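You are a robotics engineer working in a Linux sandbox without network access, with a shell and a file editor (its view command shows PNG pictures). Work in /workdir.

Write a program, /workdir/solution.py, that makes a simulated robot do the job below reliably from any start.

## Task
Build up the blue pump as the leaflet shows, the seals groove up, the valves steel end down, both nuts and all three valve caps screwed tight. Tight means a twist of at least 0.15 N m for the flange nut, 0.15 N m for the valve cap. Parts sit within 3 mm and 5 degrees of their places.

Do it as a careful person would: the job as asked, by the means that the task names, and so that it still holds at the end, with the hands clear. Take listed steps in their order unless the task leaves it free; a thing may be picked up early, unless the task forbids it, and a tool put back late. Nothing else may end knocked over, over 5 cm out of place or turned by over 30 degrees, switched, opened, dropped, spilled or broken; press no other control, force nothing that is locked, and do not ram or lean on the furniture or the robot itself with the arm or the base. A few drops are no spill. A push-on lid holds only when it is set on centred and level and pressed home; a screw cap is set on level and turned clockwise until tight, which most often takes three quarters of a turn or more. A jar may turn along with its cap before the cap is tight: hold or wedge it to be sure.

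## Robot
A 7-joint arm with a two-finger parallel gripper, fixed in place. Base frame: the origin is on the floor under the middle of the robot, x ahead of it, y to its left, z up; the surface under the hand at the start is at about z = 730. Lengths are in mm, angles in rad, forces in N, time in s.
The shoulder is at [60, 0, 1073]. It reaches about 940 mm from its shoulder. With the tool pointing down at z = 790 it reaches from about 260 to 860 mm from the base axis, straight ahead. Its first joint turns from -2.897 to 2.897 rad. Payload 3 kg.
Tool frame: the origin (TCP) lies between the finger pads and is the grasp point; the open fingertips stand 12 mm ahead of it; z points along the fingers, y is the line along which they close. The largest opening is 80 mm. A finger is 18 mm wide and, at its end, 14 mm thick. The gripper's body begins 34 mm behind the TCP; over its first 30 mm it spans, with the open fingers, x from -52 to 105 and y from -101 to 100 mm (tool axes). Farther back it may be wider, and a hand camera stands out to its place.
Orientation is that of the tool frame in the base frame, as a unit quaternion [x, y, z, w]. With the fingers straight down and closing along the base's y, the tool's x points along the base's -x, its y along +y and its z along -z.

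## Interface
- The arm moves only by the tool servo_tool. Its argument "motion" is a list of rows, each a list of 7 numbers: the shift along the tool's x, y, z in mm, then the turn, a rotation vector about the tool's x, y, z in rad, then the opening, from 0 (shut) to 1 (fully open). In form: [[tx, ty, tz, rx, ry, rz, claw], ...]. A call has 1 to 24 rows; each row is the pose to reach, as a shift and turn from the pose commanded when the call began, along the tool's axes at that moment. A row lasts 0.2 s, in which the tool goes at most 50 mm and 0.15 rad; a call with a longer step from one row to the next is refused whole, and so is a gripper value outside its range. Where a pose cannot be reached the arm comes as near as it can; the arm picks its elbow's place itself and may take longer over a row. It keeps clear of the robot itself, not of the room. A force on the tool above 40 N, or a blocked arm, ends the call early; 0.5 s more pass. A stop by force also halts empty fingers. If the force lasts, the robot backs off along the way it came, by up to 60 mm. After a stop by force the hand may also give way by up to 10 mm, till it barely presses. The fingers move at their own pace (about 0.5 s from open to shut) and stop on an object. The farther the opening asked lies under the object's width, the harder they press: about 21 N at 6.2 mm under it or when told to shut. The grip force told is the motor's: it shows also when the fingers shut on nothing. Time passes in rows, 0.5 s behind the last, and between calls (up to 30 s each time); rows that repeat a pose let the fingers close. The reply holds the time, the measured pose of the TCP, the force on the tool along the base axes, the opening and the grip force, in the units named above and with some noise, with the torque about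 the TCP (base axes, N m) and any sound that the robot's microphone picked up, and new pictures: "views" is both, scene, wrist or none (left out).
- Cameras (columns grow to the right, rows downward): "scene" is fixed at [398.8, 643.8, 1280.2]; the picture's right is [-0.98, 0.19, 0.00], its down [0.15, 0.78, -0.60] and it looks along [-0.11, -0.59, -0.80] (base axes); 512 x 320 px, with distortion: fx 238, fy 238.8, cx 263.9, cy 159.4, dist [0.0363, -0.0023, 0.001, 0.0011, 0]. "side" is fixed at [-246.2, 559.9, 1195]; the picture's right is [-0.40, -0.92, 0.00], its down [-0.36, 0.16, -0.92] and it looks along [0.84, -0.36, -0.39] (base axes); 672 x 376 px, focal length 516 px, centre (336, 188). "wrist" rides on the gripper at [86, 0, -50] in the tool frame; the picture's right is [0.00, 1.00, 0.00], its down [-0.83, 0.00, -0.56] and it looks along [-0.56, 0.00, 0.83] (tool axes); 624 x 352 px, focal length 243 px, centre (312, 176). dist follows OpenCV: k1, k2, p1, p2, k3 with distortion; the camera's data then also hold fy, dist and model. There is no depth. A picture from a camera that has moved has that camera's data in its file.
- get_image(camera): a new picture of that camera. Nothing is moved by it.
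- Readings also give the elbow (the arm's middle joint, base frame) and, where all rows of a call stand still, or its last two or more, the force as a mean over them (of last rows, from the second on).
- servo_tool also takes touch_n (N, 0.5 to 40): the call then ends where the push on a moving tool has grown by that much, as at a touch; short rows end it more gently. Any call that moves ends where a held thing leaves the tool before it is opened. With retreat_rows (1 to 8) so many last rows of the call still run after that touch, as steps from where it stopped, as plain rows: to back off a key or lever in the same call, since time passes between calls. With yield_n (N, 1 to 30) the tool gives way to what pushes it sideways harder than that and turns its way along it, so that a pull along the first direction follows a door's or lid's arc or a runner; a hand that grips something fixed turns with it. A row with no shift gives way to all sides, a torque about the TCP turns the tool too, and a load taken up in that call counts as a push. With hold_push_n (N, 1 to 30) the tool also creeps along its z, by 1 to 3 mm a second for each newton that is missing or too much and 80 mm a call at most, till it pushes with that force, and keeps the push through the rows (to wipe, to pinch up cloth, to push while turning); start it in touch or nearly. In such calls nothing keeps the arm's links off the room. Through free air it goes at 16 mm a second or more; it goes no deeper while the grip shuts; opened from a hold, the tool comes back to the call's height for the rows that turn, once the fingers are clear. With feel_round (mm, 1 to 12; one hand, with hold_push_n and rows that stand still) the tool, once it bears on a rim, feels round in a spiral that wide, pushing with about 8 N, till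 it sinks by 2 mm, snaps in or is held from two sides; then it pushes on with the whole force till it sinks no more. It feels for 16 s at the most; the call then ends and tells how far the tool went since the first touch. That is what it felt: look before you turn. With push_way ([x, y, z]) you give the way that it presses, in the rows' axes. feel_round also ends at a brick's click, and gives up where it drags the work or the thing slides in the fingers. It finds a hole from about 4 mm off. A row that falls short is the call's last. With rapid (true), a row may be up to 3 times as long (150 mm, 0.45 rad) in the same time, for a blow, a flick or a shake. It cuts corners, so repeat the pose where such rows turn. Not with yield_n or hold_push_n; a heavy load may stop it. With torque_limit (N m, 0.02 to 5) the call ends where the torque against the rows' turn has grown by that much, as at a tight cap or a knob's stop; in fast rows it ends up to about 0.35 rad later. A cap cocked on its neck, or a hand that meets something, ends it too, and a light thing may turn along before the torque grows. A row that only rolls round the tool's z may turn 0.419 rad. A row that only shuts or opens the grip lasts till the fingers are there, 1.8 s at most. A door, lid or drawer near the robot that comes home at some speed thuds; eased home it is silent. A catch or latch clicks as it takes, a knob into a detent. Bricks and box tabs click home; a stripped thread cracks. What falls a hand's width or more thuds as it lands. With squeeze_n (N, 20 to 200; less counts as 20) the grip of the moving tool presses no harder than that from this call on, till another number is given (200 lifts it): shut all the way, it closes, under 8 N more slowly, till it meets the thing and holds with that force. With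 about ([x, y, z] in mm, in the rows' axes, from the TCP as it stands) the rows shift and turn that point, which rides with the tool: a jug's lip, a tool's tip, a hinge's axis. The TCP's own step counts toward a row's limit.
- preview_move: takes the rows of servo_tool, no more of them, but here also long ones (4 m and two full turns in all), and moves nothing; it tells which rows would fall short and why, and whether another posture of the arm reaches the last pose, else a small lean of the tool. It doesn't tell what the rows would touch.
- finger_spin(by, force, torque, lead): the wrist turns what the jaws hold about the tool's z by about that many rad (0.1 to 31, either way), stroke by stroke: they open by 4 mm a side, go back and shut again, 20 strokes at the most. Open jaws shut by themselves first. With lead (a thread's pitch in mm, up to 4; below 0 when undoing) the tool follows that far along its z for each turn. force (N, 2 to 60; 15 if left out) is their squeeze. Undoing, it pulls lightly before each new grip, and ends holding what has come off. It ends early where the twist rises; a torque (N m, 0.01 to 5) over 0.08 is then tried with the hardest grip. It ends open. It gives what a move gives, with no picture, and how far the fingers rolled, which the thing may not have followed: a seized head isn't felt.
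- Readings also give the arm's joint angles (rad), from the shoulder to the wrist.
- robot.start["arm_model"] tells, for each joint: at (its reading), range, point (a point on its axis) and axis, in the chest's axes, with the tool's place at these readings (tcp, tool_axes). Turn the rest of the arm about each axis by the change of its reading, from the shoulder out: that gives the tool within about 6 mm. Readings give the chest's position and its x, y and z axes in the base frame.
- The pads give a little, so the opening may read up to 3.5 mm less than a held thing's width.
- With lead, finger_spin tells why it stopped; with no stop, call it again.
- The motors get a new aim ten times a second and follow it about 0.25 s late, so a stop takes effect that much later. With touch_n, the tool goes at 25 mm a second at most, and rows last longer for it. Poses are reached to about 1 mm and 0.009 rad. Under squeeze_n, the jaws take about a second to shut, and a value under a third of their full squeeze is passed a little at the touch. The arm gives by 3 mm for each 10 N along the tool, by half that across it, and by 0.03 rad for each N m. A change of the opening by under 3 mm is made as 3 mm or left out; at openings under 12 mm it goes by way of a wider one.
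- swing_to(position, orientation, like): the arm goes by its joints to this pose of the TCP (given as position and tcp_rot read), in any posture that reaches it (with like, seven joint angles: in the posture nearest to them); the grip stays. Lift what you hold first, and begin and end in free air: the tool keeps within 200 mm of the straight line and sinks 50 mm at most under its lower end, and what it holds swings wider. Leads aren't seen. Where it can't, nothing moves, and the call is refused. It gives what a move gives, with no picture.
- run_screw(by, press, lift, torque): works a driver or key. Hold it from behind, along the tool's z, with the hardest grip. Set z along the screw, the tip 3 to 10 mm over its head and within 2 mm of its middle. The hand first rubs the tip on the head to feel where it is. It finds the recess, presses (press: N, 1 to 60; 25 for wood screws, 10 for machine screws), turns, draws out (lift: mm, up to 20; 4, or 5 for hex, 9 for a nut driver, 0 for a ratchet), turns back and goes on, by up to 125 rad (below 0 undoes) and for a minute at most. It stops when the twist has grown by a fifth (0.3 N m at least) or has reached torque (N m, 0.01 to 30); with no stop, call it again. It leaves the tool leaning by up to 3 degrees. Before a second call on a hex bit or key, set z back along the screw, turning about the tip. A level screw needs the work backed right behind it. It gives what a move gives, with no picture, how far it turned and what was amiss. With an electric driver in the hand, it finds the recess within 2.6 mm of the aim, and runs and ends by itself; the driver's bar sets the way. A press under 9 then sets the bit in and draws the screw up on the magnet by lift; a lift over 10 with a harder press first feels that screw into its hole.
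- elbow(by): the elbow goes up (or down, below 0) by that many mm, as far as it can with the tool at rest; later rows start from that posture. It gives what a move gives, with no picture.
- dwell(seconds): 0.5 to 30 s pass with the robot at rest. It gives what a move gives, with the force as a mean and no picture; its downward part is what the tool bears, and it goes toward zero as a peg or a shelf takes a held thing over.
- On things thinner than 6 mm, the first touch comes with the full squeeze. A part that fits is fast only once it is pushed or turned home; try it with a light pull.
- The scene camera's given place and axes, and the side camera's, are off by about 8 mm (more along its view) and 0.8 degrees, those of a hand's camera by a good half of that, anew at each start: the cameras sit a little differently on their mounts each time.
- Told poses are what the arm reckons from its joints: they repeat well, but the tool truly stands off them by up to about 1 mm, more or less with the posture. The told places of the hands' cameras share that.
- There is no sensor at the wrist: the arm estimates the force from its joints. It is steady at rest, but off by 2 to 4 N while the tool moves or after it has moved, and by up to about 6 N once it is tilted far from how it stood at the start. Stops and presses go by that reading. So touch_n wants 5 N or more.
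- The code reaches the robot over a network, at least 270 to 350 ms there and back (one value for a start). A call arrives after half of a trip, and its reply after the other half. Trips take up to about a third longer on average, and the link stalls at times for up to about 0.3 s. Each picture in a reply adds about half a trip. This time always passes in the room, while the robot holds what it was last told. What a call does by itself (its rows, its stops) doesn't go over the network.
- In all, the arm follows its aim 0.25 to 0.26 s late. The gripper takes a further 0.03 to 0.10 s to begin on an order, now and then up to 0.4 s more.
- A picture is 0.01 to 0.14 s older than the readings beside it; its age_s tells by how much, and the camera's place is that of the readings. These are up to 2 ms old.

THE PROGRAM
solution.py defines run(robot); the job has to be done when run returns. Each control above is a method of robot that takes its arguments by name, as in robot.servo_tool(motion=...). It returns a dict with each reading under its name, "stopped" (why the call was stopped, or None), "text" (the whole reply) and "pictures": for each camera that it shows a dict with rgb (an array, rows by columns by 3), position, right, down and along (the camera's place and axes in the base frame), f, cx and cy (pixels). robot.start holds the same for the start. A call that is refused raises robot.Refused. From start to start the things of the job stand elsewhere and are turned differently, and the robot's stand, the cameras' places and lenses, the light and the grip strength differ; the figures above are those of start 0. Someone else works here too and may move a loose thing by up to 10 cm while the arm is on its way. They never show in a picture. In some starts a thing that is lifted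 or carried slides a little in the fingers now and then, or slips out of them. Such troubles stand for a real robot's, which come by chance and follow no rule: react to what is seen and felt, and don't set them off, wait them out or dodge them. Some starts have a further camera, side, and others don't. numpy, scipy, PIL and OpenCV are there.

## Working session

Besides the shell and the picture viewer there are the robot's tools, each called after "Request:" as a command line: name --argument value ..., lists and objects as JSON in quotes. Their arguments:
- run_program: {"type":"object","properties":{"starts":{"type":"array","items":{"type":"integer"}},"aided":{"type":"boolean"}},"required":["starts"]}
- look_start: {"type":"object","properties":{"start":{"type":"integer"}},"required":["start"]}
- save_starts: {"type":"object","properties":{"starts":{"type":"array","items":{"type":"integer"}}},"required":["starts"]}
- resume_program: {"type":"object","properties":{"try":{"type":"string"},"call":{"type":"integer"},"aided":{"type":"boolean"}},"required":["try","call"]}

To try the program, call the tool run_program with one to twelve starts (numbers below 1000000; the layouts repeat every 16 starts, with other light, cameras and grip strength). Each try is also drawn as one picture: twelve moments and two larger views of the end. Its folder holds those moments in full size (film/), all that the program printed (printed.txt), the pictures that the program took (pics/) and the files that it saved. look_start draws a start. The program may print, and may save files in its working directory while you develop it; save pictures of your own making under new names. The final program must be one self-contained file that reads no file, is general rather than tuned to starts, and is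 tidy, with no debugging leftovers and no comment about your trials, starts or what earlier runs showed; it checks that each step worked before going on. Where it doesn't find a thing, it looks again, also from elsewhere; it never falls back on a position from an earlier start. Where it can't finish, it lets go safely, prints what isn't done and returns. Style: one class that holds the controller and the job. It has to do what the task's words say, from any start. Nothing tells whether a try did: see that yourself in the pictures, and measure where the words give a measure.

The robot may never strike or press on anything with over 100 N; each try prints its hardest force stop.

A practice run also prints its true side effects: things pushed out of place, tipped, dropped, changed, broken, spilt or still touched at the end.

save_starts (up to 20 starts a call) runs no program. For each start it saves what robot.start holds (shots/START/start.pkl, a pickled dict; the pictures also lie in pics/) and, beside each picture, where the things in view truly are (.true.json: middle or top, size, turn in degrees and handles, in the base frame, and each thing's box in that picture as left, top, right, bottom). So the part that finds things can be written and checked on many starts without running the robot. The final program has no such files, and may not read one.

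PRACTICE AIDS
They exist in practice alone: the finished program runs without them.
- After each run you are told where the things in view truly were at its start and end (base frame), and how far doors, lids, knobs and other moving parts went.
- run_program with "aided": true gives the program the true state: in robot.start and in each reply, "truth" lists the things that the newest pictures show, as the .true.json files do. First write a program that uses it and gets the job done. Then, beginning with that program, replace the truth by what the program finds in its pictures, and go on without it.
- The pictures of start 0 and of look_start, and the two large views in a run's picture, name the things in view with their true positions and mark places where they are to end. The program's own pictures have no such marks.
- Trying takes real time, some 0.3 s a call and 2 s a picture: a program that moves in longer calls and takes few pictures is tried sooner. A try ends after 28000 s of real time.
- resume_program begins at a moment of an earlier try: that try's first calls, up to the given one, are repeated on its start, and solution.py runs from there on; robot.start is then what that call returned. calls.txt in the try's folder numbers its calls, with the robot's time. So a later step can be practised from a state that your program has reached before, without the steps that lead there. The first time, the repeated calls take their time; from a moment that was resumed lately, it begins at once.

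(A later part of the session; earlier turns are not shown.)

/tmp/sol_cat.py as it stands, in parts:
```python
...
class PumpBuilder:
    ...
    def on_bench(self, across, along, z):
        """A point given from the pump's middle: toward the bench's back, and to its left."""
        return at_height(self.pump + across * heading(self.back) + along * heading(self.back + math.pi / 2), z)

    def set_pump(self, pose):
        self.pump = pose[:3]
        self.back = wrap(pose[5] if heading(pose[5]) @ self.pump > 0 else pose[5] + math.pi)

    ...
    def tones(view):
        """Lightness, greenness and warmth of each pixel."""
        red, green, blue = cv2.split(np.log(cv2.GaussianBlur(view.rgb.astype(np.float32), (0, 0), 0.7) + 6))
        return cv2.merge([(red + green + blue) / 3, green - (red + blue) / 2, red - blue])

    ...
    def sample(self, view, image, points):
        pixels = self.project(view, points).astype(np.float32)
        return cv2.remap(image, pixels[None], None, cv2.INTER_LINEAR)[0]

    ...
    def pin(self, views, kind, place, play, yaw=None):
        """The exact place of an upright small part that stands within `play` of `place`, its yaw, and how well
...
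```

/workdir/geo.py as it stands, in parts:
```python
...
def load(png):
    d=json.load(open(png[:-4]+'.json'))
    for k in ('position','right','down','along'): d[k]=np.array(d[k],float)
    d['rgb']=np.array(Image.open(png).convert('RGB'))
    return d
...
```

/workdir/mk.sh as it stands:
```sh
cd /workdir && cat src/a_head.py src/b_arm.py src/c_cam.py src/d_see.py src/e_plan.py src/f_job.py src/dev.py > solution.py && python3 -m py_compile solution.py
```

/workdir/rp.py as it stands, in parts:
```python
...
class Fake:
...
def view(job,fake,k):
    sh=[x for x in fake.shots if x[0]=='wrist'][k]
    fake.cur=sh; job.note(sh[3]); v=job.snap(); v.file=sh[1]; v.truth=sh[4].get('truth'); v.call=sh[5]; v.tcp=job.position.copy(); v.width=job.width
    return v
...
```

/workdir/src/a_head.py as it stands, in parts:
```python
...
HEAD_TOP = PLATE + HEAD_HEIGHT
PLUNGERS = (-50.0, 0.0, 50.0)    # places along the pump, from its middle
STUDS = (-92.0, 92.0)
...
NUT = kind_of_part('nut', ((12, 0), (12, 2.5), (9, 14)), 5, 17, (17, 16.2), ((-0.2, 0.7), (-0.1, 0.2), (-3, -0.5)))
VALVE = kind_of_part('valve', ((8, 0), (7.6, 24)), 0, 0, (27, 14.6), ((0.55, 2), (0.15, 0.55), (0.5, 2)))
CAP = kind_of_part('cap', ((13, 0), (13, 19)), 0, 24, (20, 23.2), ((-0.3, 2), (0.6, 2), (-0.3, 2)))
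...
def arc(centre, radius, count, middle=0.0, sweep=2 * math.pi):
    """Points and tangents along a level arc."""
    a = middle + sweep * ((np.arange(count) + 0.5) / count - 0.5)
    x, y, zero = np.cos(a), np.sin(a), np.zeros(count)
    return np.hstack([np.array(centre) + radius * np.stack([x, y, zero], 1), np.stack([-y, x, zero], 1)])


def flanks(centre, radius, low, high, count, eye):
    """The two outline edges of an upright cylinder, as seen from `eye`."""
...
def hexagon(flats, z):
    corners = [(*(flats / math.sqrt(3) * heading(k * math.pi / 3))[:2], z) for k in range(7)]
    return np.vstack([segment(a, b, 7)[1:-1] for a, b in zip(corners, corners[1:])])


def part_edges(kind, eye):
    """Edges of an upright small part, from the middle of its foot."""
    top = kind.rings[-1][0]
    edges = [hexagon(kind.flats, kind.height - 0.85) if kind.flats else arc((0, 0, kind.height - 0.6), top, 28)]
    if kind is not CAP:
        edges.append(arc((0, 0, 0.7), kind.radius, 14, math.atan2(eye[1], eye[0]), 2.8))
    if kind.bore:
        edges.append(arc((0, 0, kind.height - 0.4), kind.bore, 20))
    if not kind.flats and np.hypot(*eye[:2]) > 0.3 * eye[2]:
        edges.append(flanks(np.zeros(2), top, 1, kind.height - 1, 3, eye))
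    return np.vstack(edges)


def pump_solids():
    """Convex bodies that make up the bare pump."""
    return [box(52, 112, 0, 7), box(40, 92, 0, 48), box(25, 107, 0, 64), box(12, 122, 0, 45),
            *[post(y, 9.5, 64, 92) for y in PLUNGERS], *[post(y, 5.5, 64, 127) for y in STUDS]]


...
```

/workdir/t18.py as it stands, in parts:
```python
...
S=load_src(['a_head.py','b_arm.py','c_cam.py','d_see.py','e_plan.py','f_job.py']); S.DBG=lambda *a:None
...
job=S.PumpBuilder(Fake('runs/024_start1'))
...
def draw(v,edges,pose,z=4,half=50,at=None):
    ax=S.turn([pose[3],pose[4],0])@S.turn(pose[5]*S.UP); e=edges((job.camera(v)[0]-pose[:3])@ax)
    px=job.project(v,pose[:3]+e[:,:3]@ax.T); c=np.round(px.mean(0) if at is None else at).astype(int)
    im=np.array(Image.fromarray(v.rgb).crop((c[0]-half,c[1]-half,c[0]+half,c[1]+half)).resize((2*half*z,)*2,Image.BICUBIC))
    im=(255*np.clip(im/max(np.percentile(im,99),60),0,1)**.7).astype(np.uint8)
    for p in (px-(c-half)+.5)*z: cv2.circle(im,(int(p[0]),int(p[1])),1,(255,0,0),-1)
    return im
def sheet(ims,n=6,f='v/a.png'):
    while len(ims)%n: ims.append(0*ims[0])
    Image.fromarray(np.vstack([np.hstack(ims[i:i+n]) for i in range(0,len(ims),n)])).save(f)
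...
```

```bash
cd /workdir && cat o.sh t15.py t17.py t18.py mkih.py rp.py | head -200
```

```text
# o.sh run [from [to]] : compact log
grep -v -e '^   travel' -e '^head' -e '^guess' -e '^calib' -e 'left the tool' runs/$1/out.txt | sed 's/stopped in row/r/; s/the force on the tool[a-z ]*/F /; s/ yaw 0.0 est.*//; s/\.0\([],]\)/\1/g; s/  */ /g' | cut -c1-150 | sed -n "${2:-1},${3:-\$}p"
from rp import *
S=load_src(['a_head.py','b_arm.py','c_cam.py','d_see.py','e_plan.py','f_job.py']); S.DBG=lambda *a:None
M=pickle.load(open('v/maps.pkl','rb'))
K={k.name:k for k in (S.DOWEL,S.RETAINER,S.SEAL,S.HEAD,S.NUT,S.VALVE,S.CAP,S.JET,S.UNKNOWN)}
def mk(s):
    m=M[s]; job=S.PumpBuilder(Fake(m['run'])); job.set_pump(m['pose']); job.bench=job.grid(job.pump,350,440,2.0); job.fixed=m['fixed']; job.bare=m['bare']
    job.things=[types.SimpleNamespace(kind=K[n],place=p,yaw=y,score=sc) for n,p,y,sc in m['things']]
    return job
if __name__=='__main__':
  for s,k in ((2,S.RETAINER),(10,S.NUT)):
    job=mk(s)
    if k is S.NUT: job.head_on=True; job.things=[t for t in job.things if t.kind not in (S.DOWEL,S.RETAINER,S.SEAL,S.HEAD)]
    else: job.things=[t for t in job.things if t.kind is not S.DOWEL]
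    for th in job.things:
        if th.kind is k and not job.plan_grip(th):
            print(s,th.place,'bearing',S.bearing(th.place),'back',job.back,'r',np.hypot(*(th.place-S.SHOULDER)[:2]))
            room=job.grown(job.height_map([th]),2); op=k.grip_width+13; pts=S.hand_points(op); res=[]
            for roll in np.arange(-.4,.41,.08):
              for pitch in np.arange(-.8,.81,.1):
                lean=np.array([roll,pitch,0]); h=max(k.grip_height,1.5-(pts@S.tool_axes(0,lean).T)[:,2].min())
                for yaw in np.radians(np.arange(0,360,5)):
                    ax=S.tool_axes(yaw,lean); p=th.place+h*S.UP
                    if S.in_reach(p,ax) and job.clears(room,p,ax,pts): res.append((round(abs(roll)*4+abs(pitch),2),round(roll,2),round(pitch,1),round(job.unwrap(yaw,p)-S.bearing(p),2),round(h,1)))
            print(len(res),[tuple(map(float,r)) for r in sorted(res)[:14]])
from t15 import *
import time
ims=[]
for s in M:
    job=mk(s); odd=[]; t=time.time()
    im=cv2.cvtColor((255*np.sqrt(np.clip(job.height_map()/300,0,1))).astype(np.uint8),cv2.COLOR_GRAY2RGB)
    for k in (S.DOWEL,S.RETAINER,S.SEAL,S.HEAD,S.NUT,S.VALVE,S.CAP):
        while any(x.kind is k for x in job.things):
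            x,g=job.next_pick(k)
            if not g:
                x=[x for x in job.things if x.kind is k][0]; job.things=[y for y in job.things if y is not x]
                r,c=job.cell_of(job.bench,x.place); odd.append((k.name,None)); cv2.circle(im,(int(c),int(r)),11,(255,0,0),2); continue
            job.things=[y for y in job.things if y is not x]; r,c=job.cell_of(job.bench,x.place)
            if g.lean.any() or g.worth<6 or x.kind is not k: odd.append((x.kind.name+'*'*(x.kind is not k),g.worth,*g.lean[:2].round(2).tolist(),round(g.position[2]),round(S.stretch(g.position,S.tool_axes(g.yaw,g.lean)))))
            r2,c2=job.cell_of(job.bench,x.place-50*S.heading(g.yaw)); cv2.line(im,(int(c),int(r)),(int(c2),int(r2)),(255,255,0) if g.lean.any() else (0,255,0))
        if k is S.HEAD: job.head_on=True
    ims.append(im[::-1,::-1])
    print(s,round(time.time()-t),str(odd).replace("'",'').replace(', ',' '))
Image.fromarray(np.vstack([np.hstack(ims[i:i+4]) for i in (0,4,8,12)])).save('v/m.png')
from rp import *
import collections
S=load_src(['a_head.py','b_arm.py','c_cam.py','d_see.py','e_plan.py','f_job.py']); S.DBG=lambda *a:None
K={k.name:k for k in (S.DOWEL,S.RETAINER,S.SEAL,S.HEAD,S.NUT,S.VALVE,S.CAP)}
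D=pickle.load(open('v/ih.pkl','rb'))
job=S.PumpBuilder(Fake('runs/024_start1'))
def ld(d):
    v=types.SimpleNamespace(**vars(d['view'])); v.rgb=np.array(Image.open(v.file).convert('RGB')); job.mount=d['mount']; return v
def draw(v,edges,pose,z=4,half=50,at=None):
    ax=S.turn([pose[3],pose[4],0])@S.turn(pose[5]*S.UP); e=edges((job.camera(v)[0]-pose[:3])@ax)
    px=job.project(v,pose[:3]+e[:,:3]@ax.T); c=np.round(px.mean(0) if at is None else at).astype(int)
    im=np.array(Image.fromarray(v.rgb).crop((c[0]-half,c[1]-half,c[0]+half,c[1]+half)).resize((2*half*z,)*2,Image.BICUBIC))
    im=(255*np.clip(im/max(np.percentile(im,99),60),0,1)**.7).astype(np.uint8)
    for p in (px-(c-half)+.5)*z: cv2.circle(im,(int(p[0]),int(p[1])),1,(255,0,0),-1)
    return im
def sheet(ims,n=6,f='v/a.png'):
    while len(ims)%n: ims.append(0*ims[0])
    Image.fromarray(np.vstack([np.hstack(ims[i:i+n]) for i in range(0,len(ims),n)])).save(f)
if __name__=='__main__':
  R=collections.defaultdict(list); ims=[]
  for d in D:
    if d['tag']!='hover' or d['kind']=='head': continue
    k=K[d['kind']]; v=ld(d); foot=np.array(d['t']['centre'],float)-k.height/2*S.UP
    ed=lambda eye:S.part_edges(k,eye)
    place,yaw,st,sh=job.pin([v],k,d['tcp']-k.grip_height*S.UP,4)
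    pose,share=job.fit([v],ed,[*place,0,0,yaw],[3,3,3,0,0,.1*bool(k.flats)],(2,2,1.5,1.5))
    R[k.name].append([*((place-foot)@d['axes'])[[0,1]],st,sh,*((pose[:3]-foot)@d['axes']),share])
    if len(R[k.name]) in (1,5,8): ims.append(draw(v,ed,np.array([*place,0,0,yaw]),3))
  for k,r in R.items(): r=np.array(r); print(k,len(r),'\n mean',r.mean(0).round(2),'\n sd  ',r.std(0).round(2),'\n min ',r.min(0).round(2))
  sheet(ims)
"""collect in-hand and look pictures with truth -> v/ih.pkl"""
from rp import *
import re
S=load_src(['a_head.py','b_arm.py','c_cam.py','d_see.py','e_plan.py','f_job.py']); S.DBG=lambda *a:None
NM={'dowel':'hollow dowel','retainer':'seal retainer','seal':'cup seal','nut':'flange nut','valve':'cage valve','cap':'valve cap','head':'alloy pump head'}
out=[]
for run in sorted(sum([glob.glob(f'runs/{p}*') for p in sys.argv[1:]],[])):
    f=Fake(run); job=S.PumpBuilder(f); W=[x for x in f.shots if x[0]=='wrist']
    # recalibrate
    job.mount=np.zeros(7); V=[view(job,f,k) for k in range(1)]
    txt=open(run+'/out.txt').read(); g=[l for l in txt.split('\n') if l.startswith('calib')]
    n0=txt.count('guess ')-1
    pose=np.array(re.findall(r'\[(.*?)\]',g[-1])[0].split(),float)
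    V=[view(job,f,k) for k in range(n0,n0+7)]; pose=job.calibrate(V,pose); job.set_pump(pose)
    V+=[view(job,f,k) for k in range(n0+7,n0+15)]
    pose,share=job.fit(V[1:],S.pump_edges,pose,[5,5,0,0,0,.02],(4,3,2,2,2),S.MOUNT_SLACK)
    kind=None; nh=0
    for l in txt.split('\n'):
        if l.startswith('pick'):
            kind=l.split()[2]; c=int(l.split()[1]); k=min(i for i,x in enumerate(W) if x[5]>=c); tag='look'
            nh+=kind=='head'
        elif re.match(r'\s+inhand \w+ #',l):
            tag=l.split()[1]; c=int(l.split()[2][1:]); k=[i for i,x in enumerate(W) if x[5]==c][0]
        else: continue
        v=view(job,f,k); T=[t for t in (v.truth or []) if t['name']==NM[kind]]
        if not T: continue
        t=min(T,key=lambda t:np.linalg.norm(np.array(t['centre'])-job.position+(50*S.UP if tag=='look' else 0)))
        if np.hypot(*(np.array(t['centre'])-job.position)[:2])>10: continue
        v.truth=None; v.rgb=None
        out.append(dict(run=run,kind=kind,tag=tag,view=v,t=t,tcp=job.position,axes=job.axes,yaw=job.yaw,lean=job.lean,mount=job.mount.copy(),width=job.width,pose=pose))
pickle.dump(out,open('v/ih.pkl','wb')); print(len(out))
"""offline replay helpers"""
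import pickle, glob, os, sys, numpy as np, cv2, types
from PIL import Image
np.set_printoptions(precision=3,suppress=True,linewidth=200)
def load_src(files):
    m=types.ModuleType('sol'); src=''.join(open('/workdir/src/'+f).read() for f in files)
    m.DBG=lambda *x: print(*[np.round(v,3) if isinstance(v,(float,np.floating)) else v for v in x])
    m.THINGS=m.TR=m.INHAND=m.FITTED=lambda *a:''
    open('/tmp/sol_cat.py','w').write(src)
    exec(compile(src,'/tmp/sol_cat.py','exec'),m.__dict__); return m
class Fake:
    Refused=Exception
    def __init__(s,run):
        s.calls=pickle.load(open(run+'/log.pkl','rb')); s.start=s.calls[0][2]
        files=sorted(f for f in glob.glob(run+'/pics/*.png') if not os.path.basename(f).startswith('000_'))
        s.shots=[]; k=0; last=s.start
        for i,(name,kw,r) in enumerate(s.calls[1:],1):
            if 'position' in r: last=r
            for c,p in (r.get('pictures') or {}).items():
                f=files[k]; k+=1; assert c in f,(c,f)
                s.shots.append((c,f,p,last,r,i))
    def get_image(s,camera):
        c,f,p,last,r,i=s.cur
        p=dict(p); p['rgb']=np.array(Image.open(f).convert('RGB'))
        return {'pictures':{c:p}}
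def view(job,fake,k):
    sh=[x for x in fake.shots if x[0]=='wrist'][k]
    fake.cur=sh; job.note(sh[3]); v=job.snap(); v.file=sh[1]; v.truth=sh[4].get('truth'); v.call=sh[5]; v.tcp=job.position.copy(); v.width=job.width
    return v
def nviews(fake): return len([x for x in fake.shots if x[0]=='wrist'])
```

```bash
cd /workdir && grep -n -e '!!' -e '^pick' -e aside runs/025_start9/out.txt | grep -v 'left the tool.*26\.' | cut -c1-170 | head -60; ls runs/025_start9 runs/025_start9/film; cat st.py | head -40
```

```text
7:pick 59 dowel [ 84.75 611.59] yaw 2.36 [0. 0. 0.] 12
17:pick 86 dowel [ 79.55 511.8 ] yaw 3.23 [0. 0. 0.] 12
27:pick 110 retainer [160.58 441.61] yaw 3.14 [0. 0. 0.] 11.5
38:pick 142 retainer [359.41 654.1 ] yaw 4.1 [0. 0. 0.] 6
44:pick 173 retainer [358.96 654.5 ] yaw 4.1 [0. 0. 0.] 6
57:pick 199 head [303.82 408.54] yaw 3.22 [0 0 0] 12
63:aside 210 [319.81 388.39 730.  ] 70.0 3.14 12
65:  inhand aside #215 w 47.3 f 43.9 tool [ 0.19 -1.23 16.8 ] tilt 0 yaw -180.0
66:pick 219 head [319.2 388.6] yaw 3.14 [0 0 0] 12
72:aside 231 [319.81 388.39 730.  ] 70.0 3.14 12
74:  inhand aside #235 w 47.3 f 44.2 tool [-1.13 -0.43 16.9 ] tilt 0 yaw -180.0
75:pick 239 head [319.5 389.3] yaw 3.14 [0 0 0] 12
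81:aside 249 [319.81 388.39 730.  ] 70.0 3.14 12
83:  inhand aside #252 w 47.3 f 43.7 tool [-3.1  -0.18 17.08] tilt 0 yaw -180.0
84:pick 256 head [319.8 388.2] yaw 3.14 [0 0 0] 12
90:aside 271 [319.81 388.39 730.  ] 70.0 3.14 12
92:  inhand aside #274 w 47.3 f 43.6 tool [-0.8  -0.76 16.9 ] tilt 1 yaw -180.0
93:pick 278 head [320.3 388.5] yaw 3.14 [0 0 0] 12
99:aside 290 [319.81 388.39 730.  ] 70.0 3.14 12
101:  inhand aside #294 w 47.3 f 44.1 tool [-1.04 -0.76 16.8 ] tilt 1 yaw 180.0
102:pick 298 head [319.6 388.4] yaw 3.14 [0 0 0] 12
108:aside 315 [319.81 388.39 730.  ] 70.0 3.14 12
110:  inhand aside #319 w 47.3 f 43.9 tool [-0.58 -0.79 16.2 ] tilt 0 yaw 180.0
111:pick 323 head [320. 388.] yaw 3.14 [0 0 0] 12
117:aside 335 [319.81 388.39 730.  ] 70.0 3.14 12
119:  inhand aside #339 w 47.3 f 43.7 tool [-0.6  -0.54 17.2 ] tilt 1 yaw 180.0
120:pick 343 head [320.2 388.8] yaw 3.13 [0 0 0] 12
126:aside 359 [319.81 388.39 730.  ] 70.0 3.14 12
128:  inhand aside #363 w 47.3 f 44.6 tool [-0.54 -0.3  16.7 ] tilt 0 yaw -180.0
129:pick 367 head [319.7 388.1] yaw 3.15 [0 0 0] 12
135:aside 384 [319.81 388.39 730.  ] 70.0 3.14 12
137:  inhand aside #391 w 47.3 f 44.0 tool [-0.91 -0.99 16.19] tilt 0 yaw 180.0
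138:pick 395 head [320.2 388.2] yaw 3.14 [0 0 0] 12
144:aside 408 [319.81 388.39 730.  ] 70.0 3.14 12
146:  inhand aside #413 w 47.3 f 44.1 tool [-0.54 -0.56 16.2 ] tilt 0 yaw -180.0
147:pick 417 head [319.8 388.6] yaw 3.14 [0 0 0] 12
153:aside 432 [319.81 388.39 730.  ] 70.0 3.14 12
155:  inhand aside #436 w 47.3 f 43.8 tool [-0.64 -0.73 17.7 ] tilt 0 yaw -180.0
156:pick 440 head [319.7 388. ] yaw 3.13 [0 0 0] 12
162:aside 454 [319.81 388.39 730.  ] 70.0 3.14 12
164:  inhand aside #459 w 47.3 f 43.4 tool [-1.04 -0.96 16.6 ] tilt 0 yaw -179.0
165:pick 463 head [319.2 388. ] yaw 3.15 [0 0 0] 12
171:aside 477 [319.81 388.39 730.  ] 70.0 3.14 12
172:  !! 477 [319.9, 388.1, 882.1] 0.0 stopped in row 4: the held thing left the tool; the commanded pose is 
174:  !! tilted 483 ('alloy pump head', 316.0, 431.0, 753.0, 85)
175:  inhand aside #483 w 0.0 f 31.2 tool [ -4.1 -42.6  52.4] tilt 85 yaw -178.0
176:pick 487 head [319.9 388.2] yaw 3.13 [0 0 0] 12
178:  !! tilted 490 ('alloy pump head', 313.0, 443.0, 753.0, 85)
runs/025_start9:
calls.txt
film
film.png
log.pkl
out.txt
pics
printed.txt
solution.py

runs/025_start9/film:
00_0s.png
01_33s.png
02_57s.png
03_95s.png
04_136s.png
05_171s.png
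06_240s.png
07_299s.png
08_412s.png
09_570s.png
10_634s.png
11_741s.png
import re,sys,glob,numpy as np,collections
np.set_printoptions(precision=2,suppress=True,linewidth=200)
H=collections.defaultdict(list); E=collections.defaultdict(list)
for f in sorted(sum([glob.glob(f'runs/{p}*/out.txt') for p in sys.argv[1:]],[])):
    kind=None; shut=None
    for l in open(f):
        if l.startswith('pick'): kind=l.split()[2]; shut=None; lean='[0. 0. 0.]' not in l and '[0 0 0]' not in l
        m=re.match(r'\s+inhand (\w+) #(\d+) w (\S+) f (\S+) tool \[(.*?)\] tilt (\d+)',l)
        if m:
            v=np.array(m[5].split(),float)
            if m[1]=='shut': shut=v; t0=int(m[6])
            else:
                if m[1]=='hover': H[kind].append(v)
                if shut is not None and (np.linalg.norm(v-shut)>2.2 or int(m[6])>4): print(f.split('/')[1],kind,m[1],m[2],'w',m[3],'slide',v-shut,'tilt',t0,m[6])
        if 'left the tool' in l and kind!='seal': print(f.split('/')[1],kind,l.strip()[:80])
        if 'sound' in l: print(f.split('/')[1],kind,l.strip()[:80])
        if l.startswith('  refind'):
            m=re.search(r'str (\S+) share (\S+) true \[(.*?)\].*est \[(.*?)\]',l)
            if m:
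                e=np.array(m[4].split(),float)-np.array(m[3].split(','),float)[:2]
                if np.linalg.norm(e)<5: E[kind].append((float(m[1]),float(m[2]),np.linalg.norm(e)))
                else: print(f.split('/')[1],kind,'moved',e,m[1],m[2])
for k,v in H.items():
    v=np.array(v); e=np.array(E[k]); print(k,len(v),'mean',v.mean(0),'sd',v.std(0),'max|x|',abs(v[:,0]).max(),' refind min str/share',e.min(0)[:2],'err mean/max',e[:,2].mean().round(2),e[:,2].max().round(2))
```

```bash
cd /workdir && sed -n '171,200p' runs/025_start9/out.txt | cut -c1-170; python3 - <<'E'
import pickle,numpy as np
C=pickle.load(open('runs/025_start9/log.pkl','rb'))
for i in (475,476,477,478):
    n,kw,r=C[i]; print(i,n,{k:v for k,v in kw.items() if k!='motion'},len(kw.get('motion',[])),np.round(kw.get('motion',[[0]])[-1],2)); print(r['text'][:900]);print()
E
```

```text
aside 477 [319.81 388.39 730.  ] 70.0 3.14 12
  !! 477 [319.9, 388.1, 882.1] 0.0 stopped in row 4: the held thing left the tool; the commanded pose is 
   travel [-0.11  0.51 -0.6 ]  [ 0.13  0.46  0.75  2.44 -0.75  0.46 -1.62]
  !! tilted 483 ('alloy pump head', 316.0, 431.0, 753.0, 85)
  inhand aside #483 w 0.0 f 31.2 tool [ -4.1 -42.6  52.4] tilt 85 yaw -178.0
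pick 487 head [319.9 388.2] yaw 3.13 [0 0 0] 12
   travel [0.3 0.3 0.6]  [ 0.07  0.42  0.81  2.46 -0.69  0.48 -1.65]
  !! tilted 490 ('alloy pump head', 313.0, 443.0, 753.0, 85)
  refind head [-0.16  0.23] str 1.0 share 0.14 true [313.0, 443.0, 753.0] yaw -161.0 tilt 85 z [727.0, 779.0] yaw 88.54 est [319.74 388.43]
   travel [0.76 0.41 0.  ]  [ 0.26  0.34  0.84  2.15 -0.35  0.8  -0.23]
head 0.45 [-110.35  496.54  730.      0.      0.      1.67] 0.24
head 0.44 [-116.74  468.45  730.      0.      0.      1.88] 0.26
head 0.44 [-119.55  472.32  730.      0.      0.      1.94] 0.21
head 0.44 [-118.92  473.11  730.      0.      0.      1.18] 0.22
head 0.44 [-113.47  501.22  730.      0.      0.      1.74] 0.2
head 0.44 [-111.18  482.2   730.      0.      0.      1.54] 0.21
head 0.43 [-120.05  526.12  730.      0.      0.      2.02] 0.21
head 0.43 [-119.69  526.9   730.      0.      0.      1.1 ] 0.18
things sea(128,367) val(506,439) cap(582,450) cap(431,477)1.6 str(-1,486)1.5 val(521,494) sea(121,542) cap(530,552) str(-0,561)1.5 nut(464,627) val(415,642) nut(304,656) 
wall 870.15 cpu 18.27
475 get_image {'camera': 'wrist'} 0 [0]
taken

476 servo_tool {'views': 'none'} 3 [  0.03  -0.06 -15.    -0.    -0.     0.     0.  ]
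time_s: 686.4
position: [319.8, 388.2, 785.9]
tcp_rot: [1.0, 0.009, 0.0, -0.002]
wrist_force: [0.2, -0.1, -6.9]
moment: [0.04, 0.0, -0.07]
gripper_width: 47.3
grasp_force: 44.1
joint angles: [0.173, 0.511, 0.684, 2.426, -0.827, 0.431, -1.59]
elbow: [257.9, 87.1, 1317.0]
joints allow a turn about the tool's z of: [5.061, -2.269]
chest position: [0.0, 0.1, 1072.9]
chest axes: [[1.0, 0.0, 0.0], [0.0, 1.0, 0.0], [0.0, 0.0, 1.0]]

477 servo_tool {'views': 'none'} 5 [ 1.000e-02 -5.800e-01 -1.441e+02 -0.000e+00 -0.000e+00  0.000e+00
  0.000e+00]
time_s: 687.9
position: [319.9, 388.1, 882.1]
tcp_rot: [1.0, 0.009, -0.002, -0.001]
wrist_force: [-0.8, -0.4, 0.0]
moment: [0.07, -0.09, -0.01]
gripper_width: 0.0
grasp_force: 30.7
joint angles: [-0.166, 0.243, 1.101, 2.496, -0.401, 0.572, -1.895]
elbow: [182.8, 54.0, 1370.9]
joints allow a turn about the tool's z of: [4.189, -2.094]
chest position: [-0.1, -0.1, 1072.9]
chest axes: [[1.0, 0.0, 0.0001], [0.0, 1.0, 0.0002], [-0.0001, -0.0002, 1.0]]
stopped in row 4: the held thing left the tool; the commanded pose is now the measured one

478 servo_tool {'views': 'none'} 2 [ -0.29  -0.2  -47.9    0.     0.    -0.     0.  ]
time_s: 689.2
position: [319.7, 388.6, 929.6]
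tcp_rot: [1.0, 0.011, 0.001, -0.003]
wrist_force: [0.6, -0.8, -0.8]
moment: [0.15, 0.08, 0.01]
gripper_width: 0.0
grasp_force: 30.7
joint angles: [-0.417, -0.073, 1.407, 2.496, 0.122, 0.656, -2.271]
elbow: [83.9, 78.1, 1389.0]
joints allow a turn about the tool's z of: [2.443, -1.396]
chest position: [0.0, 0.1, 1072.9]
chest axes: [[1.0, 0.0001, -0.0001], [-0.0001, 1.0, 0.0], [0.0001, 0.0, 1.0]]
```

View /workdir/runs/025_start9/film.png

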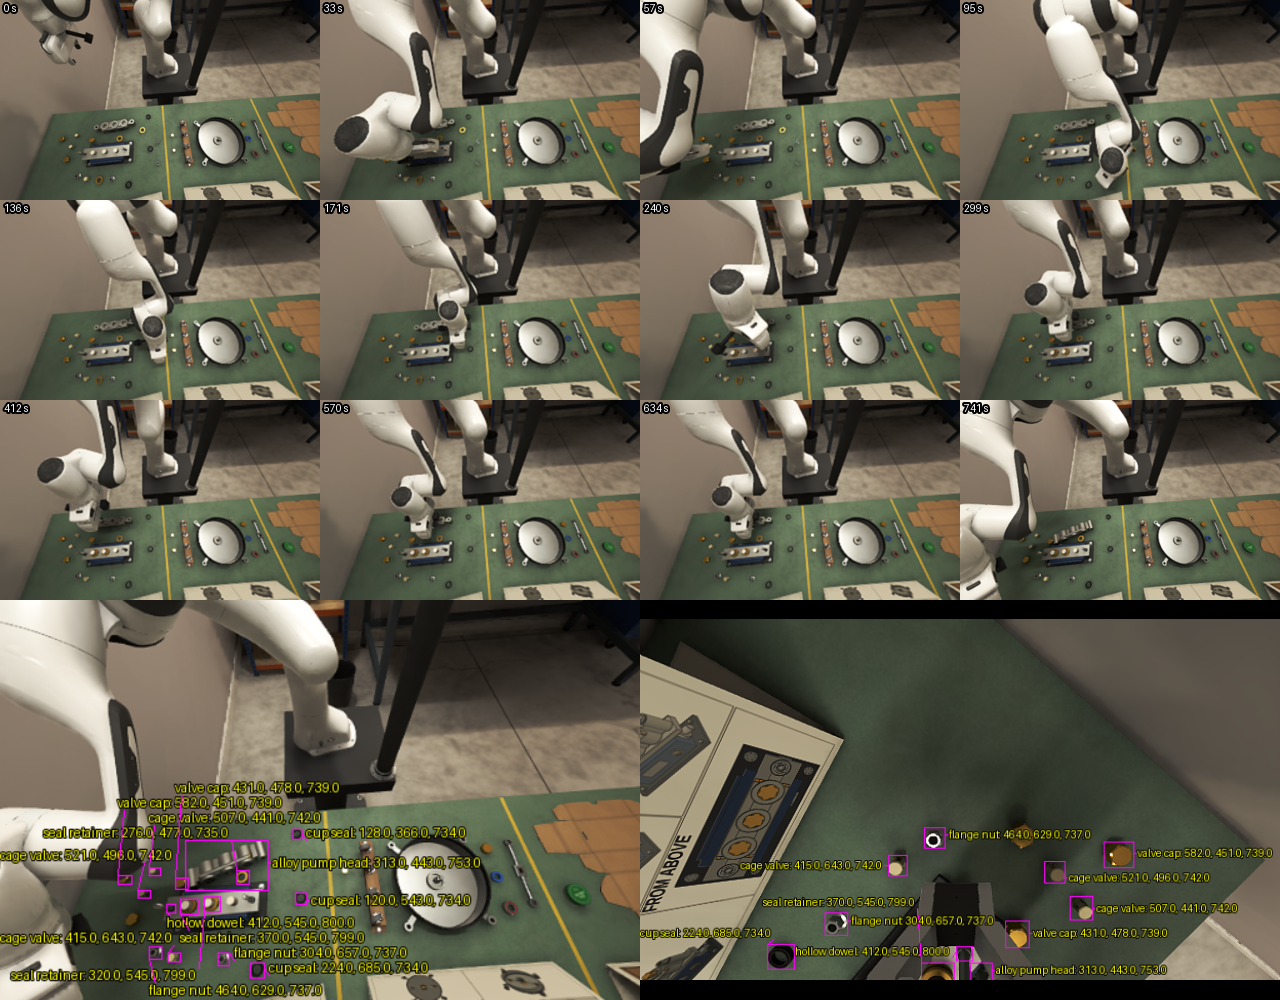

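```bash
cd /workdir && python3 - <<'E'
import pickle,numpy as np
C=pickle.load(open('runs/025_start4/log.pkl','rb'))
k=0
for i,(n,kw,r) in enumerate(C):
    if n=='finger_spin':
        k+=1
        if k in (3,4): print(i,kw,list(r.keys())); print(r['text'][-520:]);print()
E
grep -h -e '  spin' -e '  set' runs/025_start{2,4,10,14}/out.txt | cut -c1-140 | sed 's/  */ /g' | awk '/set/{printf "\n%s",$0;next}{printf " | %s %s",$4,$5; if($6!~/^[0-9]/)printf " %s %s %s %s %s",$6,$7,$8,$9,$10}' | cut -c1-200; echo; grep -h -B1 -A2 '  feel' runs/02[45]_*/out.txt | cut -c1-120 | head -50
```

```text
357 {'by': 12, 'force': 40, 'torque': 0.3, 'lead': 1.5} ['stopped', 'text', 'time_s', 'position', 'tcp_rot', 'wrist_force', 'mean force', 'moment', 'gripper_width', 'grasp_force', 'joint angles', 'elbow', 'chest position', 'chest axes', 'stops so far', 'fingers rolled', 'strokes', 'truth', 'pictures']
time_s: 688.9
position: [535.5, 305.9, 860.1]
tcp_rot: [-0.432, 0.902, -0.001, -0.007]
wrist_force: [-0.8, 0.4, -1.2]
mean force: [-0.83, 0.36, -1.16]
moment: [0.01, -0.11, -0.03]
gripper_width: 26.3
grasp_force: 0.0
joint angles: [0.613, 0.379, -0.042, 2.155, 0.026, 0.623, -0.34]
elbow: [220.0, 109.0, 1336.1]
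chest position: [-0.0, -0.0, 1072.9]
chest axes: [[1.0, 0.0, 0.0], [0.0, 1.0, 0.0], [0.0, 0.0, 1.0]]
stops so far: 1, the hardest at 40 N
fingers rolled: 12.008
strokes: 6

358 {'by': 12, 'force': 40, 'torque': 0.3, 'lead': 1.5} ['stopped', 'text', 'time_s', 'position', 'tcp_rot', 'wrist_force', 'mean force', 'moment', 'gripper_width', 'grasp_force', 'joint angles', 'elbow', 'chest position', 'chest axes', 'stops so far', 'fingers rolled', 'strokes', 'truth', 'pictures']
ition: [536.0, 305.9, 859.4]
tcp_rot: [-0.017, 1.0, -0.003, -0.006]
wrist_force: [0.7, -0.1, -0.4]
mean force: [0.74, -0.12, -0.51]
moment: [0.0, 0.01, 0.06]
gripper_width: 26.4
grasp_force: 0.1
joint angles: [0.71, 0.384, -0.138, 2.154, 0.093, 0.623, 0.473]
elbow: [215.1, 118.0, 1335.0]
chest position: [-0.0, -0.0, 1072.9]
chest axes: [[1.0, 0.0, 0.0], [0.0, 1.0, 0.0], [0.0, 0.0, 1.0]]
stops so far: 1, the hardest at 40 N
fingers rolled: 1.868
strokes: 3
stopped: the twist at the wrist rose to the torque asked for


 set 852.2 | -570.7 865.4] | -570.1 863.8] | -570.6 861.1] | -570.6 860.6]
 set 852.1 | -440.7 867. ] 12.01 26.3   | -441.1 864.5] | -440.9 862.2] | -441. 861.8]
 set 843.3 | -541.3 858.4] | -541.3 858.1]
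 set 843.2 | -506.1 860. ] 12.01 37.4   | -506.1 858.6]
 set 843.2 | -470.8 869.5] | -471.1 867.4]
 set 852.0 | 866.3] 12.01 | 862.8] 12.01 | 860.1] 12.01 | 859.4] 1.87 the twist at the wrist
 set 852.0 | 865.9] 12.01 | 863. ] | 859.7] 12.01 | 859.4] 1.8 the twist at the wrist
 set 843.2 | 861. ] | 859.9] 6.56 the twist at the wrist
 set 843.3 | 859.5] 12.01 | 858.5] 6.82 the twist at the wrist
 set 842.4 | 860.4] 12.01 | 857.8] 6.68 the twist at the wrist
 set 851.2 | -262.4 865.7] | -262.4 863.7] | -261.5 861.3] | -261.9 860.9]
 set 852.3 | 866.7] 12.01 | 864.6] 12.01 | 863.2] 12.01 | 863.2] 1.83 the twist at the wrist
 set 842.7 | -219.6 861.9] | -219.9 861.6]
 set 843.1 | -169.9 860.9] | -169.6 860. ] 6.32 the twist at
 set 843.8 | -119.6 861.1] | -119.8 859.6]
 set 855.1 | 870.7] 12.01 | 868.7] 12.01 | 867.1] 12.01 | 865.9] 6.42 the twist at the wrist
 set 852.0 | 866.4] 12.01 | 864.8] 12.01 | 862.3] 12.01 | 863.8] 4.14 the twist at the wrist
 set 842.8 | 860.8] 12.01 | 860.3] 6.74 the twist at the wrist
 set 843.4 | 860.7] 12.01 | 859.5] 7.58 the twist at the wrist
 set 843.2 | 860.1] 12.01 | 859.1] 6.54 the twist at the wrist

  sink 6.2 stopped in row 4: the force on the tool  [ 0.6 -2.9  0.8] 14.8
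  feel -1.8 : [0.1, 0.4, -7.7]
chest posit stopped in row 6: it sank and bears agai
  press 0.2  [-2.8 -0.6  5.9]
--
  !! 79 [536.1, 305.8, 823.2] 14.1 stopped in row 6: the force on the tool passed its limit at 40 N (the 
  feel -7.0 : [-0.1, -0.2, -45.8]
chest po stopped in row 6: the force on the tool 
FITTED dowel -92.0 site [536.15 305.9 ] true [535.0, 306.0, 800.0] yaw 147.0 tilt 0 z [794.0, 806.0] t 121.3
--
  sink 15.4 stopped in row 6: the force on the tool  [ 0.5 -1.5  0.3] 30.8
  feel -10.0 : [-0.5, -0.6, 0.1]
chest posi stopped in row 6: it sank and bears agai
  press 0.5 stopped in row 10: the force on the tool [ 0.1 -1.6  2.1]
```

```bash
cd /workdir && cat t19.py; python3 - <<'E'
import re
s=open('src/a_head.py').read()
old=s[s.index('def part_edges'):s.index('def pump_solids')]
new='''def part_edges(kind, eye):
    """Edges of an upright small part, from the middle of its foot."""
    top, facing = kind.rings[-1][0], math.atan2(eye[1], eye[0])
    edges = [hexagon(kind.flats, kind.height - 1.2) if kind.flats else arc((0, 0, kind.height - 0.6), top, 28)]
    if kind is not CAP:
        edges.append(arc((0, 0, VALVE_FOOT if kind is VALVE else 0.7), kind.radius, 14, facing, 2.8))
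    if kind.bore:
        edges.append(arc((0, 0, kind.height - 0.4), kind.bore, 20))
    if not kind.flats and np.hypot(*eye[:2]) > 0.3 * eye[2]:
        edges.append(flanks(np.zeros(2), kind.radius, kind.height / 4, kind.height - 1, 3, eye))
    return np.vstack(edges)


'''
s=s.replace(old,new)
s=s.replace("PLUNGERS = (","VALVE_FOOT = 5.5                 # how high the valve's steel end reaches\nPLUNGERS = (")
s=s.replace("((8, 0), (7.6, 24))","((8, 0), (7.9, 24))")
open('src/a_head.py','w').write(s)
E
python3 t19.py
```

```text
from t18 import *
R=collections.defaultdict(list); ref=None
for d in D:
    if d['tag']=='look': continue
    k=K[d['kind']]; v=ld(d)
    if d['tag']=='shut': h=d['tcp'][2]-730
    if d['lean'] @ d['lean']>.002: continue
    if k is S.HEAD:
        pose,sh=job.fit([v],S.head_edges,[*(d['tcp']-h*S.UP),0,0,d['yaw']+np.pi/2],[4,4,0,0,0,.03],(12,8,5,3,2)); place=pose[:3]; st=np.degrees(pose[5]-d['yaw']-np.pi/2)
    else: place,yaw,st,sh=job.pin([v],k,d['tcp']-h*S.UP,5)
    off=(place-d['tcp'])@d['axes']; tr=(np.array(d['t']['centre'])-d['tcp'])@d['axes']
    if d['tag']=='shut': ref=off,st,sh
    else:
        R[k.name].append([off[0],off[0]-ref[0][0],off[0]-tr[0],st,ref[1],sh,ref[2]])
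        if abs(off[0])>2 or abs(off[0]-ref[0][0])>1.2: print(d['run'],k.name,v.call,np.array(R[k.name][-1]).round(2),tr)
print('x, x-ref, x-true, strength, ref strength, share, ref share')
for k,r in R.items(): r=np.array(r); print(k,len(r),'\n mean',r.mean(0).round(2),'\n sd  ',r.std(0).round(2),'\n min ',r.min(0).round(2))
runs/024_start1 seal 249 [-2.86 -0.97 -3.35  0.69  0.57  0.8   0.59] [0.488 0.389 8.001]
runs/024_start1 seal 279 [-1.77 -1.41 -1.31  0.69  0.77  0.66  0.82] [-0.457  0.486 10.103]
runs/024_start1 nut 404 [-2.29 -1.59 -1.11  0.71  0.86  0.61  0.62] [-1.186 -0.214  9.801]
runs/024_start1 nut 430 [ 0.59  1.67 -0.74  0.75  0.89  0.92  0.7 ] [ 1.325 -0.33   9.295]
runs/024_start1 valve 496 [-0.38 -1.3  -0.79  0.52  0.54  0.79  0.7 ] [ 0.416  0.159 14.803]
runs/025_start10 seal 295 [-3.07 -1.23 -2.39  0.7   0.69  0.59  0.53] [-0.68   0.139  7.203]
runs/025_start10 nut 367 [-0.27  1.46 -0.5   0.71  0.72  0.44  0.61] [0.229 0.499 9.299]
runs/025_start10 nut 413 [-2.35 -1.89 -1.34  0.76  0.72  0.58  0.74] [-1.011 -0.268  9.5  ]
runs/025_start10 valve 436 [4.58 4.27 5.27 0.49 0.6  0.6  0.32] [-0.688 -0.402 15.696]
runs/025_start10 valve 465 [4.18 3.53 5.16 0.51 0.59 0.64 0.35] [-0.976  0.372 15.6  ]
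runs/025_start10 valve 493 [-1.36 -1.29 -0.97  0.49  0.48  0.67  0.44] [-0.384  0.    14.898]
runs/025_start10 cap 520 [-2.73 -1.01 -1.36  0.6   0.61  0.65  0.72] [-1.369  0.    10.804]
runs/025_start14 valve 480 [3.4  5.29 5.04 0.48 0.49 0.74 0.65] [-1.639  0.319 13.799]
runs/025_start14 valve 515 [4.27 5.18 4.77 0.43 0.6  0.58 0.61] [-0.504  0.33  14.1  ]
runs/025_start2 dowel 96 [-1.88 -1.64 -2.22  0.73  0.66  0.53  0.85] [ 0.342 -0.011  8.298]
runs/025_start2 retainer 170 [-1.84 -1.28 -1.55  0.67  0.8   0.5   0.79] [-0.287 -0.32   8.799]
runs/025_start2 seal 303 [-2.52 -0.6  -1.31  0.72  0.76  0.48  0.64] [-1.214  0.114  8.298]
runs/025_start2 valve 645 [3.36 3.05 4.29 0.51 0.65 0.58 0.36] [-0.93   0.106 14.999]
runs/025_start2 valve 673 [3.21 3.93 3.47 0.51 0.57 0.44 0.71] [-0.253 -0.195 15.   ]
runs/025_start2 valve 696 [-5.43 -4.29 -4.35  0.48  0.5   0.57  0.67] [-1.085 -0.147 15.299]
runs/025_start2 cap 724 [-3.16 -3.12 -3.11  0.63  0.73  0.67  0.67] [-0.045 -0.987 10.3  ]
runs/025_start4 retainer 123 [1.16 1.52 1.97 0.62 0.71 0.57 0.71] [-0.813  0.129  9.603]
runs/025_start4 seal 207 [-2.31 -0.42 -1.64  0.68  0.59  0.52  0.64] [-0.677  0.589  9.4  ]
runs/025_start4 nut 375 [0.76 1.73 0.85 0.72 0.73 0.73 0.56] [-0.091 -0.466  9.999]
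runs/025_start4 valve 405 [-3.29 -4.04 -3.15  0.47  0.51  0.55  0.48] [-0.135 -0.209 14.899]
runs/025_start4 valve 433 [5.18 5.52 5.97 0.44 0.64 0.65 0.42] [-0.792  0.605 15.301]
runs/025_start9 head 252 [-2.03 -1.81  1.07  0.56 -0.19  0.49  0.59] [-3.104 -0.182 17.082]
runs/025_start9 head 436 [ 1.4   1.35  2.04  0.7  -0.74  0.41  0.51] [-0.64  -0.725 17.702]
x, x-ref, x-true, strength, ref strength, share, ref share
dowel 13 
 mean [-0.59 -0.33 -0.28  0.71  0.69  0.72  0.74] 
 sd   [0.7  0.74 0.91 0.03 0.04 0.11 0.1 ] 
 min  [-1.88 -1.64 -2.22  0.66  0.59  0.53  0.48]
retainer 17 
 mean [-0.24 -0.03  0.32  0.65  0.78  0.72  0.79] 
 sd   [0.9  0.75 0.85 0.03 0.03 0.11 0.11] 
 min  [-1.84 -1.28 -1.55  0.6   0.71  0.5   0.6 ]
seal 15 
 mean [-1.27 -0.47 -0.72  0.71  0.69  0.64  0.67] 
 sd   [1.02 0.54 1.17 0.02 0.06 0.08 0.09] 
 min  [-3.07 -1.41 -3.35  0.68  0.57  0.48  0.52]
head 31 
 mean [-0.21 -0.06  0.05  0.13  0.    0.55  0.63] 
 sd   [0.61 0.53 0.88 0.38 0.35 0.09 0.07] 
 min  [-2.03 -1.81 -2.51 -0.72 -0.74  0.29  0.46]
nut 10 
 mean [-0.96  0.26 -0.65  0.73  0.78  0.58  0.59] 
 sd   [1.09 1.19 0.85 0.03 0.06 0.14 0.1 ] 
 min  [-2.35 -1.89 -1.38  0.71  0.72  0.44  0.45]
valve 14 
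 mean [1.27 1.44 1.72 0.49 0.56 0.64 0.56] 
 sd   [3.13 3.27 3.37 0.03 0.06 0.1  0.16] 
 min  [-5.43 -4.29 -4.35  0.43  0.46  0.44  0.32]
cap 8 
 mean [-1.   -0.4  -0.36  0.59  0.72  0.69  0.68] 
 sd   [1.23 1.19 1.28 0.04 0.05 0.06 0.12] 
 min  [-3.16 -3.12 -3.11  0.53  0.61  0.62  0.56]
```

```bash
cd /workdir && grep -h -B3 -A1 '  push' runs/02[45]_*/out.txt | grep -v -e inhand -e travel | cut -c1-130; cat > t22.py <<'E'
from t18 import *
import re
ims=[]
runs=sorted(set(d['run'] for d in D))
for run in runs:
    d0=[d for d in D if d['run']==run][0]; f=Fake(run); job.robot=f; job.mount=d0['mount']; job.set_pump(d0['pose'])
    W=[x for x in f.shots if x[0]=='wrist']; res=[]
    for k,x in enumerate(W[:45]):
        p=np.array(x[3]['position'])
        for al in S.STUDS:
            site=job.on_bench(0,al,S.PLATE)
            if np.hypot(*(p-site)[:2])<3 and 860<p[2]<885 and x[3]['gripper_width']>20:
                v=view(job,f,k); pl,_,st,sh=job.pin([v],S.DOWEL,site,1); ims.append(draw(v,lambda e:S.part_edges(S.DOWEL,e),np.array([*pl,0,0,0]),4,25))
                res.append(('on',round(st,2),round(sh,2),np.round(job.sample(v,job.tones(v),S.arc(site+5*S.UP,7.5,8,S.math.atan2(*(v.eye-site)[1::-1]),2)[:,:3]).mean(0)[0]-job.sample(v,job.tones(v),S.arc(site,12,8,S.math.atan2(*(v.eye-site)[1::-1]),2)[:,:3]).mean(0)[0],2)))
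    n0=open(run+'/out.txt').read().count('guess ')-1
    v=view(job,f,n0+8); site=job.on_bench(0,92,S.PLATE); pl,_,st,sh=job.pin([v],S.DOWEL,site,1); ims.append(draw(v,lambda e:S.part_edges(S.DOWEL,e),np.array([*pl,0,0,0]),4,25)); res.append(('off',round(st,2),round(sh,2)))
    print(run,[tuple(map(str,r)) for r in res])
sheet(ims,6)
E
python3 t22.py
```

```text
  sink 1.8  [-2.4 -1.8  5.4] 26.2
  press -0.2  [-2.2 -1.4  6.1]
  !! 258 [595.2, -119.6, 823.8] 20.2 stopped in row 2: the force on the tool passed its limit at 40 N (the 
  push -0.2 stopped in row 2: the force on the tool  [-2.1 -1.9  6.5]
FITTED seal -50.0 site [ 594.98 -119.59] true [595.0, -120.0, 808.0] yaw 33.0 tilt 0 z [804.0, 812.0] t 386.7
--
  sink 1.1  [-1.2 -1.8  3.8] 26.2
  press -0.2  [-0.2 -1.8  7. ]
  push -1.7  [-2.8 -0.7 19.2]
FITTED seal 0.0 site [594.92 -69.59] true [595.0, -70.0, 808.0] yaw 84.0 tilt 0 z [804.0, 812.0] t 442.7
--
  sink 0.9  [-0.9 -2.6  3.7] 26.5
  press 15.0 stopped in row 4: the force on the tool  [ 0.3 -3.2 -0.3]
  push -1.9  [-4.8 -1.  17.7]
FITTED seal 50.0 site [594.85 -19.59] true [595.0, -20.0, 808.0] yaw 87.0 tilt 0 z [804.0, 812.0] t 493.3
--
  sink 0.5  [ 0.9 -1.7 -3.8] 47.2
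  push 794.3
FITTED head 0 site [594.92 -69.59] true [595.0, -70.0, 819.0] yaw 90.0 tilt 0 z [794.0, 843.0] t 569.0
--
  sink 0.3  [-0.1 -2.6 -1.4] 47.3
  push 793.9
FITTED head 0 site [ 544.78 -170.32] true [545.0, -170.0, 819.0] yaw -90.0 tilt 0 z [794.0, 843.0] t 569.5
--
  sink 0.1  [-0.1 -0.7 -3. ] 47.5
  push 793.8
FITTED head 0 site [541.99 299.92] true [541.0, 301.0, 819.0] yaw -45.0 tilt 0 z [794.0, 843.0] t 481.6
--
  sink 0.4  [-1.1 -0.8 -4.7] 47.4
  push 794.1
FITTED head 0 site [ 406.07 -505.25] true [407.0, -506.0, 819.0] yaw 45.0 tilt 0 z [794.0, 843.0] t 587.1
--
  sink 6.5 stopped in row 13: the force on the tool [ 0.9 -0.2 -6.2] 47.2
  sink 0.4  [ 0.5 -0.7 -4.5] 47.2
  push 794.2
FITTED head 0 site [471.05 370.92] true [470.0, 372.0, 819.0] yaw 135.0 tilt 0 z [794.0, 843.0] t 515.9
runs/024_start1 [('on', '0.49', '0.51', '-0.54'), ('off', '0.14', '0.34')]
runs/025_start10 [('on', '0.53', '0.78', '-0.72'), ('on', '0.54', '0.74', '-0.87'), ('off', '0.1', '0.24')]
runs/025_start13 [('on', '0.49', '0.75', '-0.57'), ('off', '0.12', '0.37')]
runs/025_start14 [('on', '0.47', '0.74', '-0.63'), ('on', '0.47', '0.53', '-0.62'), ('off', '0.11', '0.19')]
runs/025_start2 [('on', '0.52', '0.74', '-0.83'), ('on', '0.5', '0.74', '-0.84'), ('off', '0.13', '0.19')]
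runs/025_start4 [('on', '0.49', '0.71', '-0.67'), ('on', '0.45', '0.74', '-0.69'), ('off', '0.13', '0.4')]
runs/025_start9 [('on', '0.46', '0.63', '-0.59'), ('on', '0.4', '0.44', '-0.59'), ('off', '0.14', '0.12')]
```

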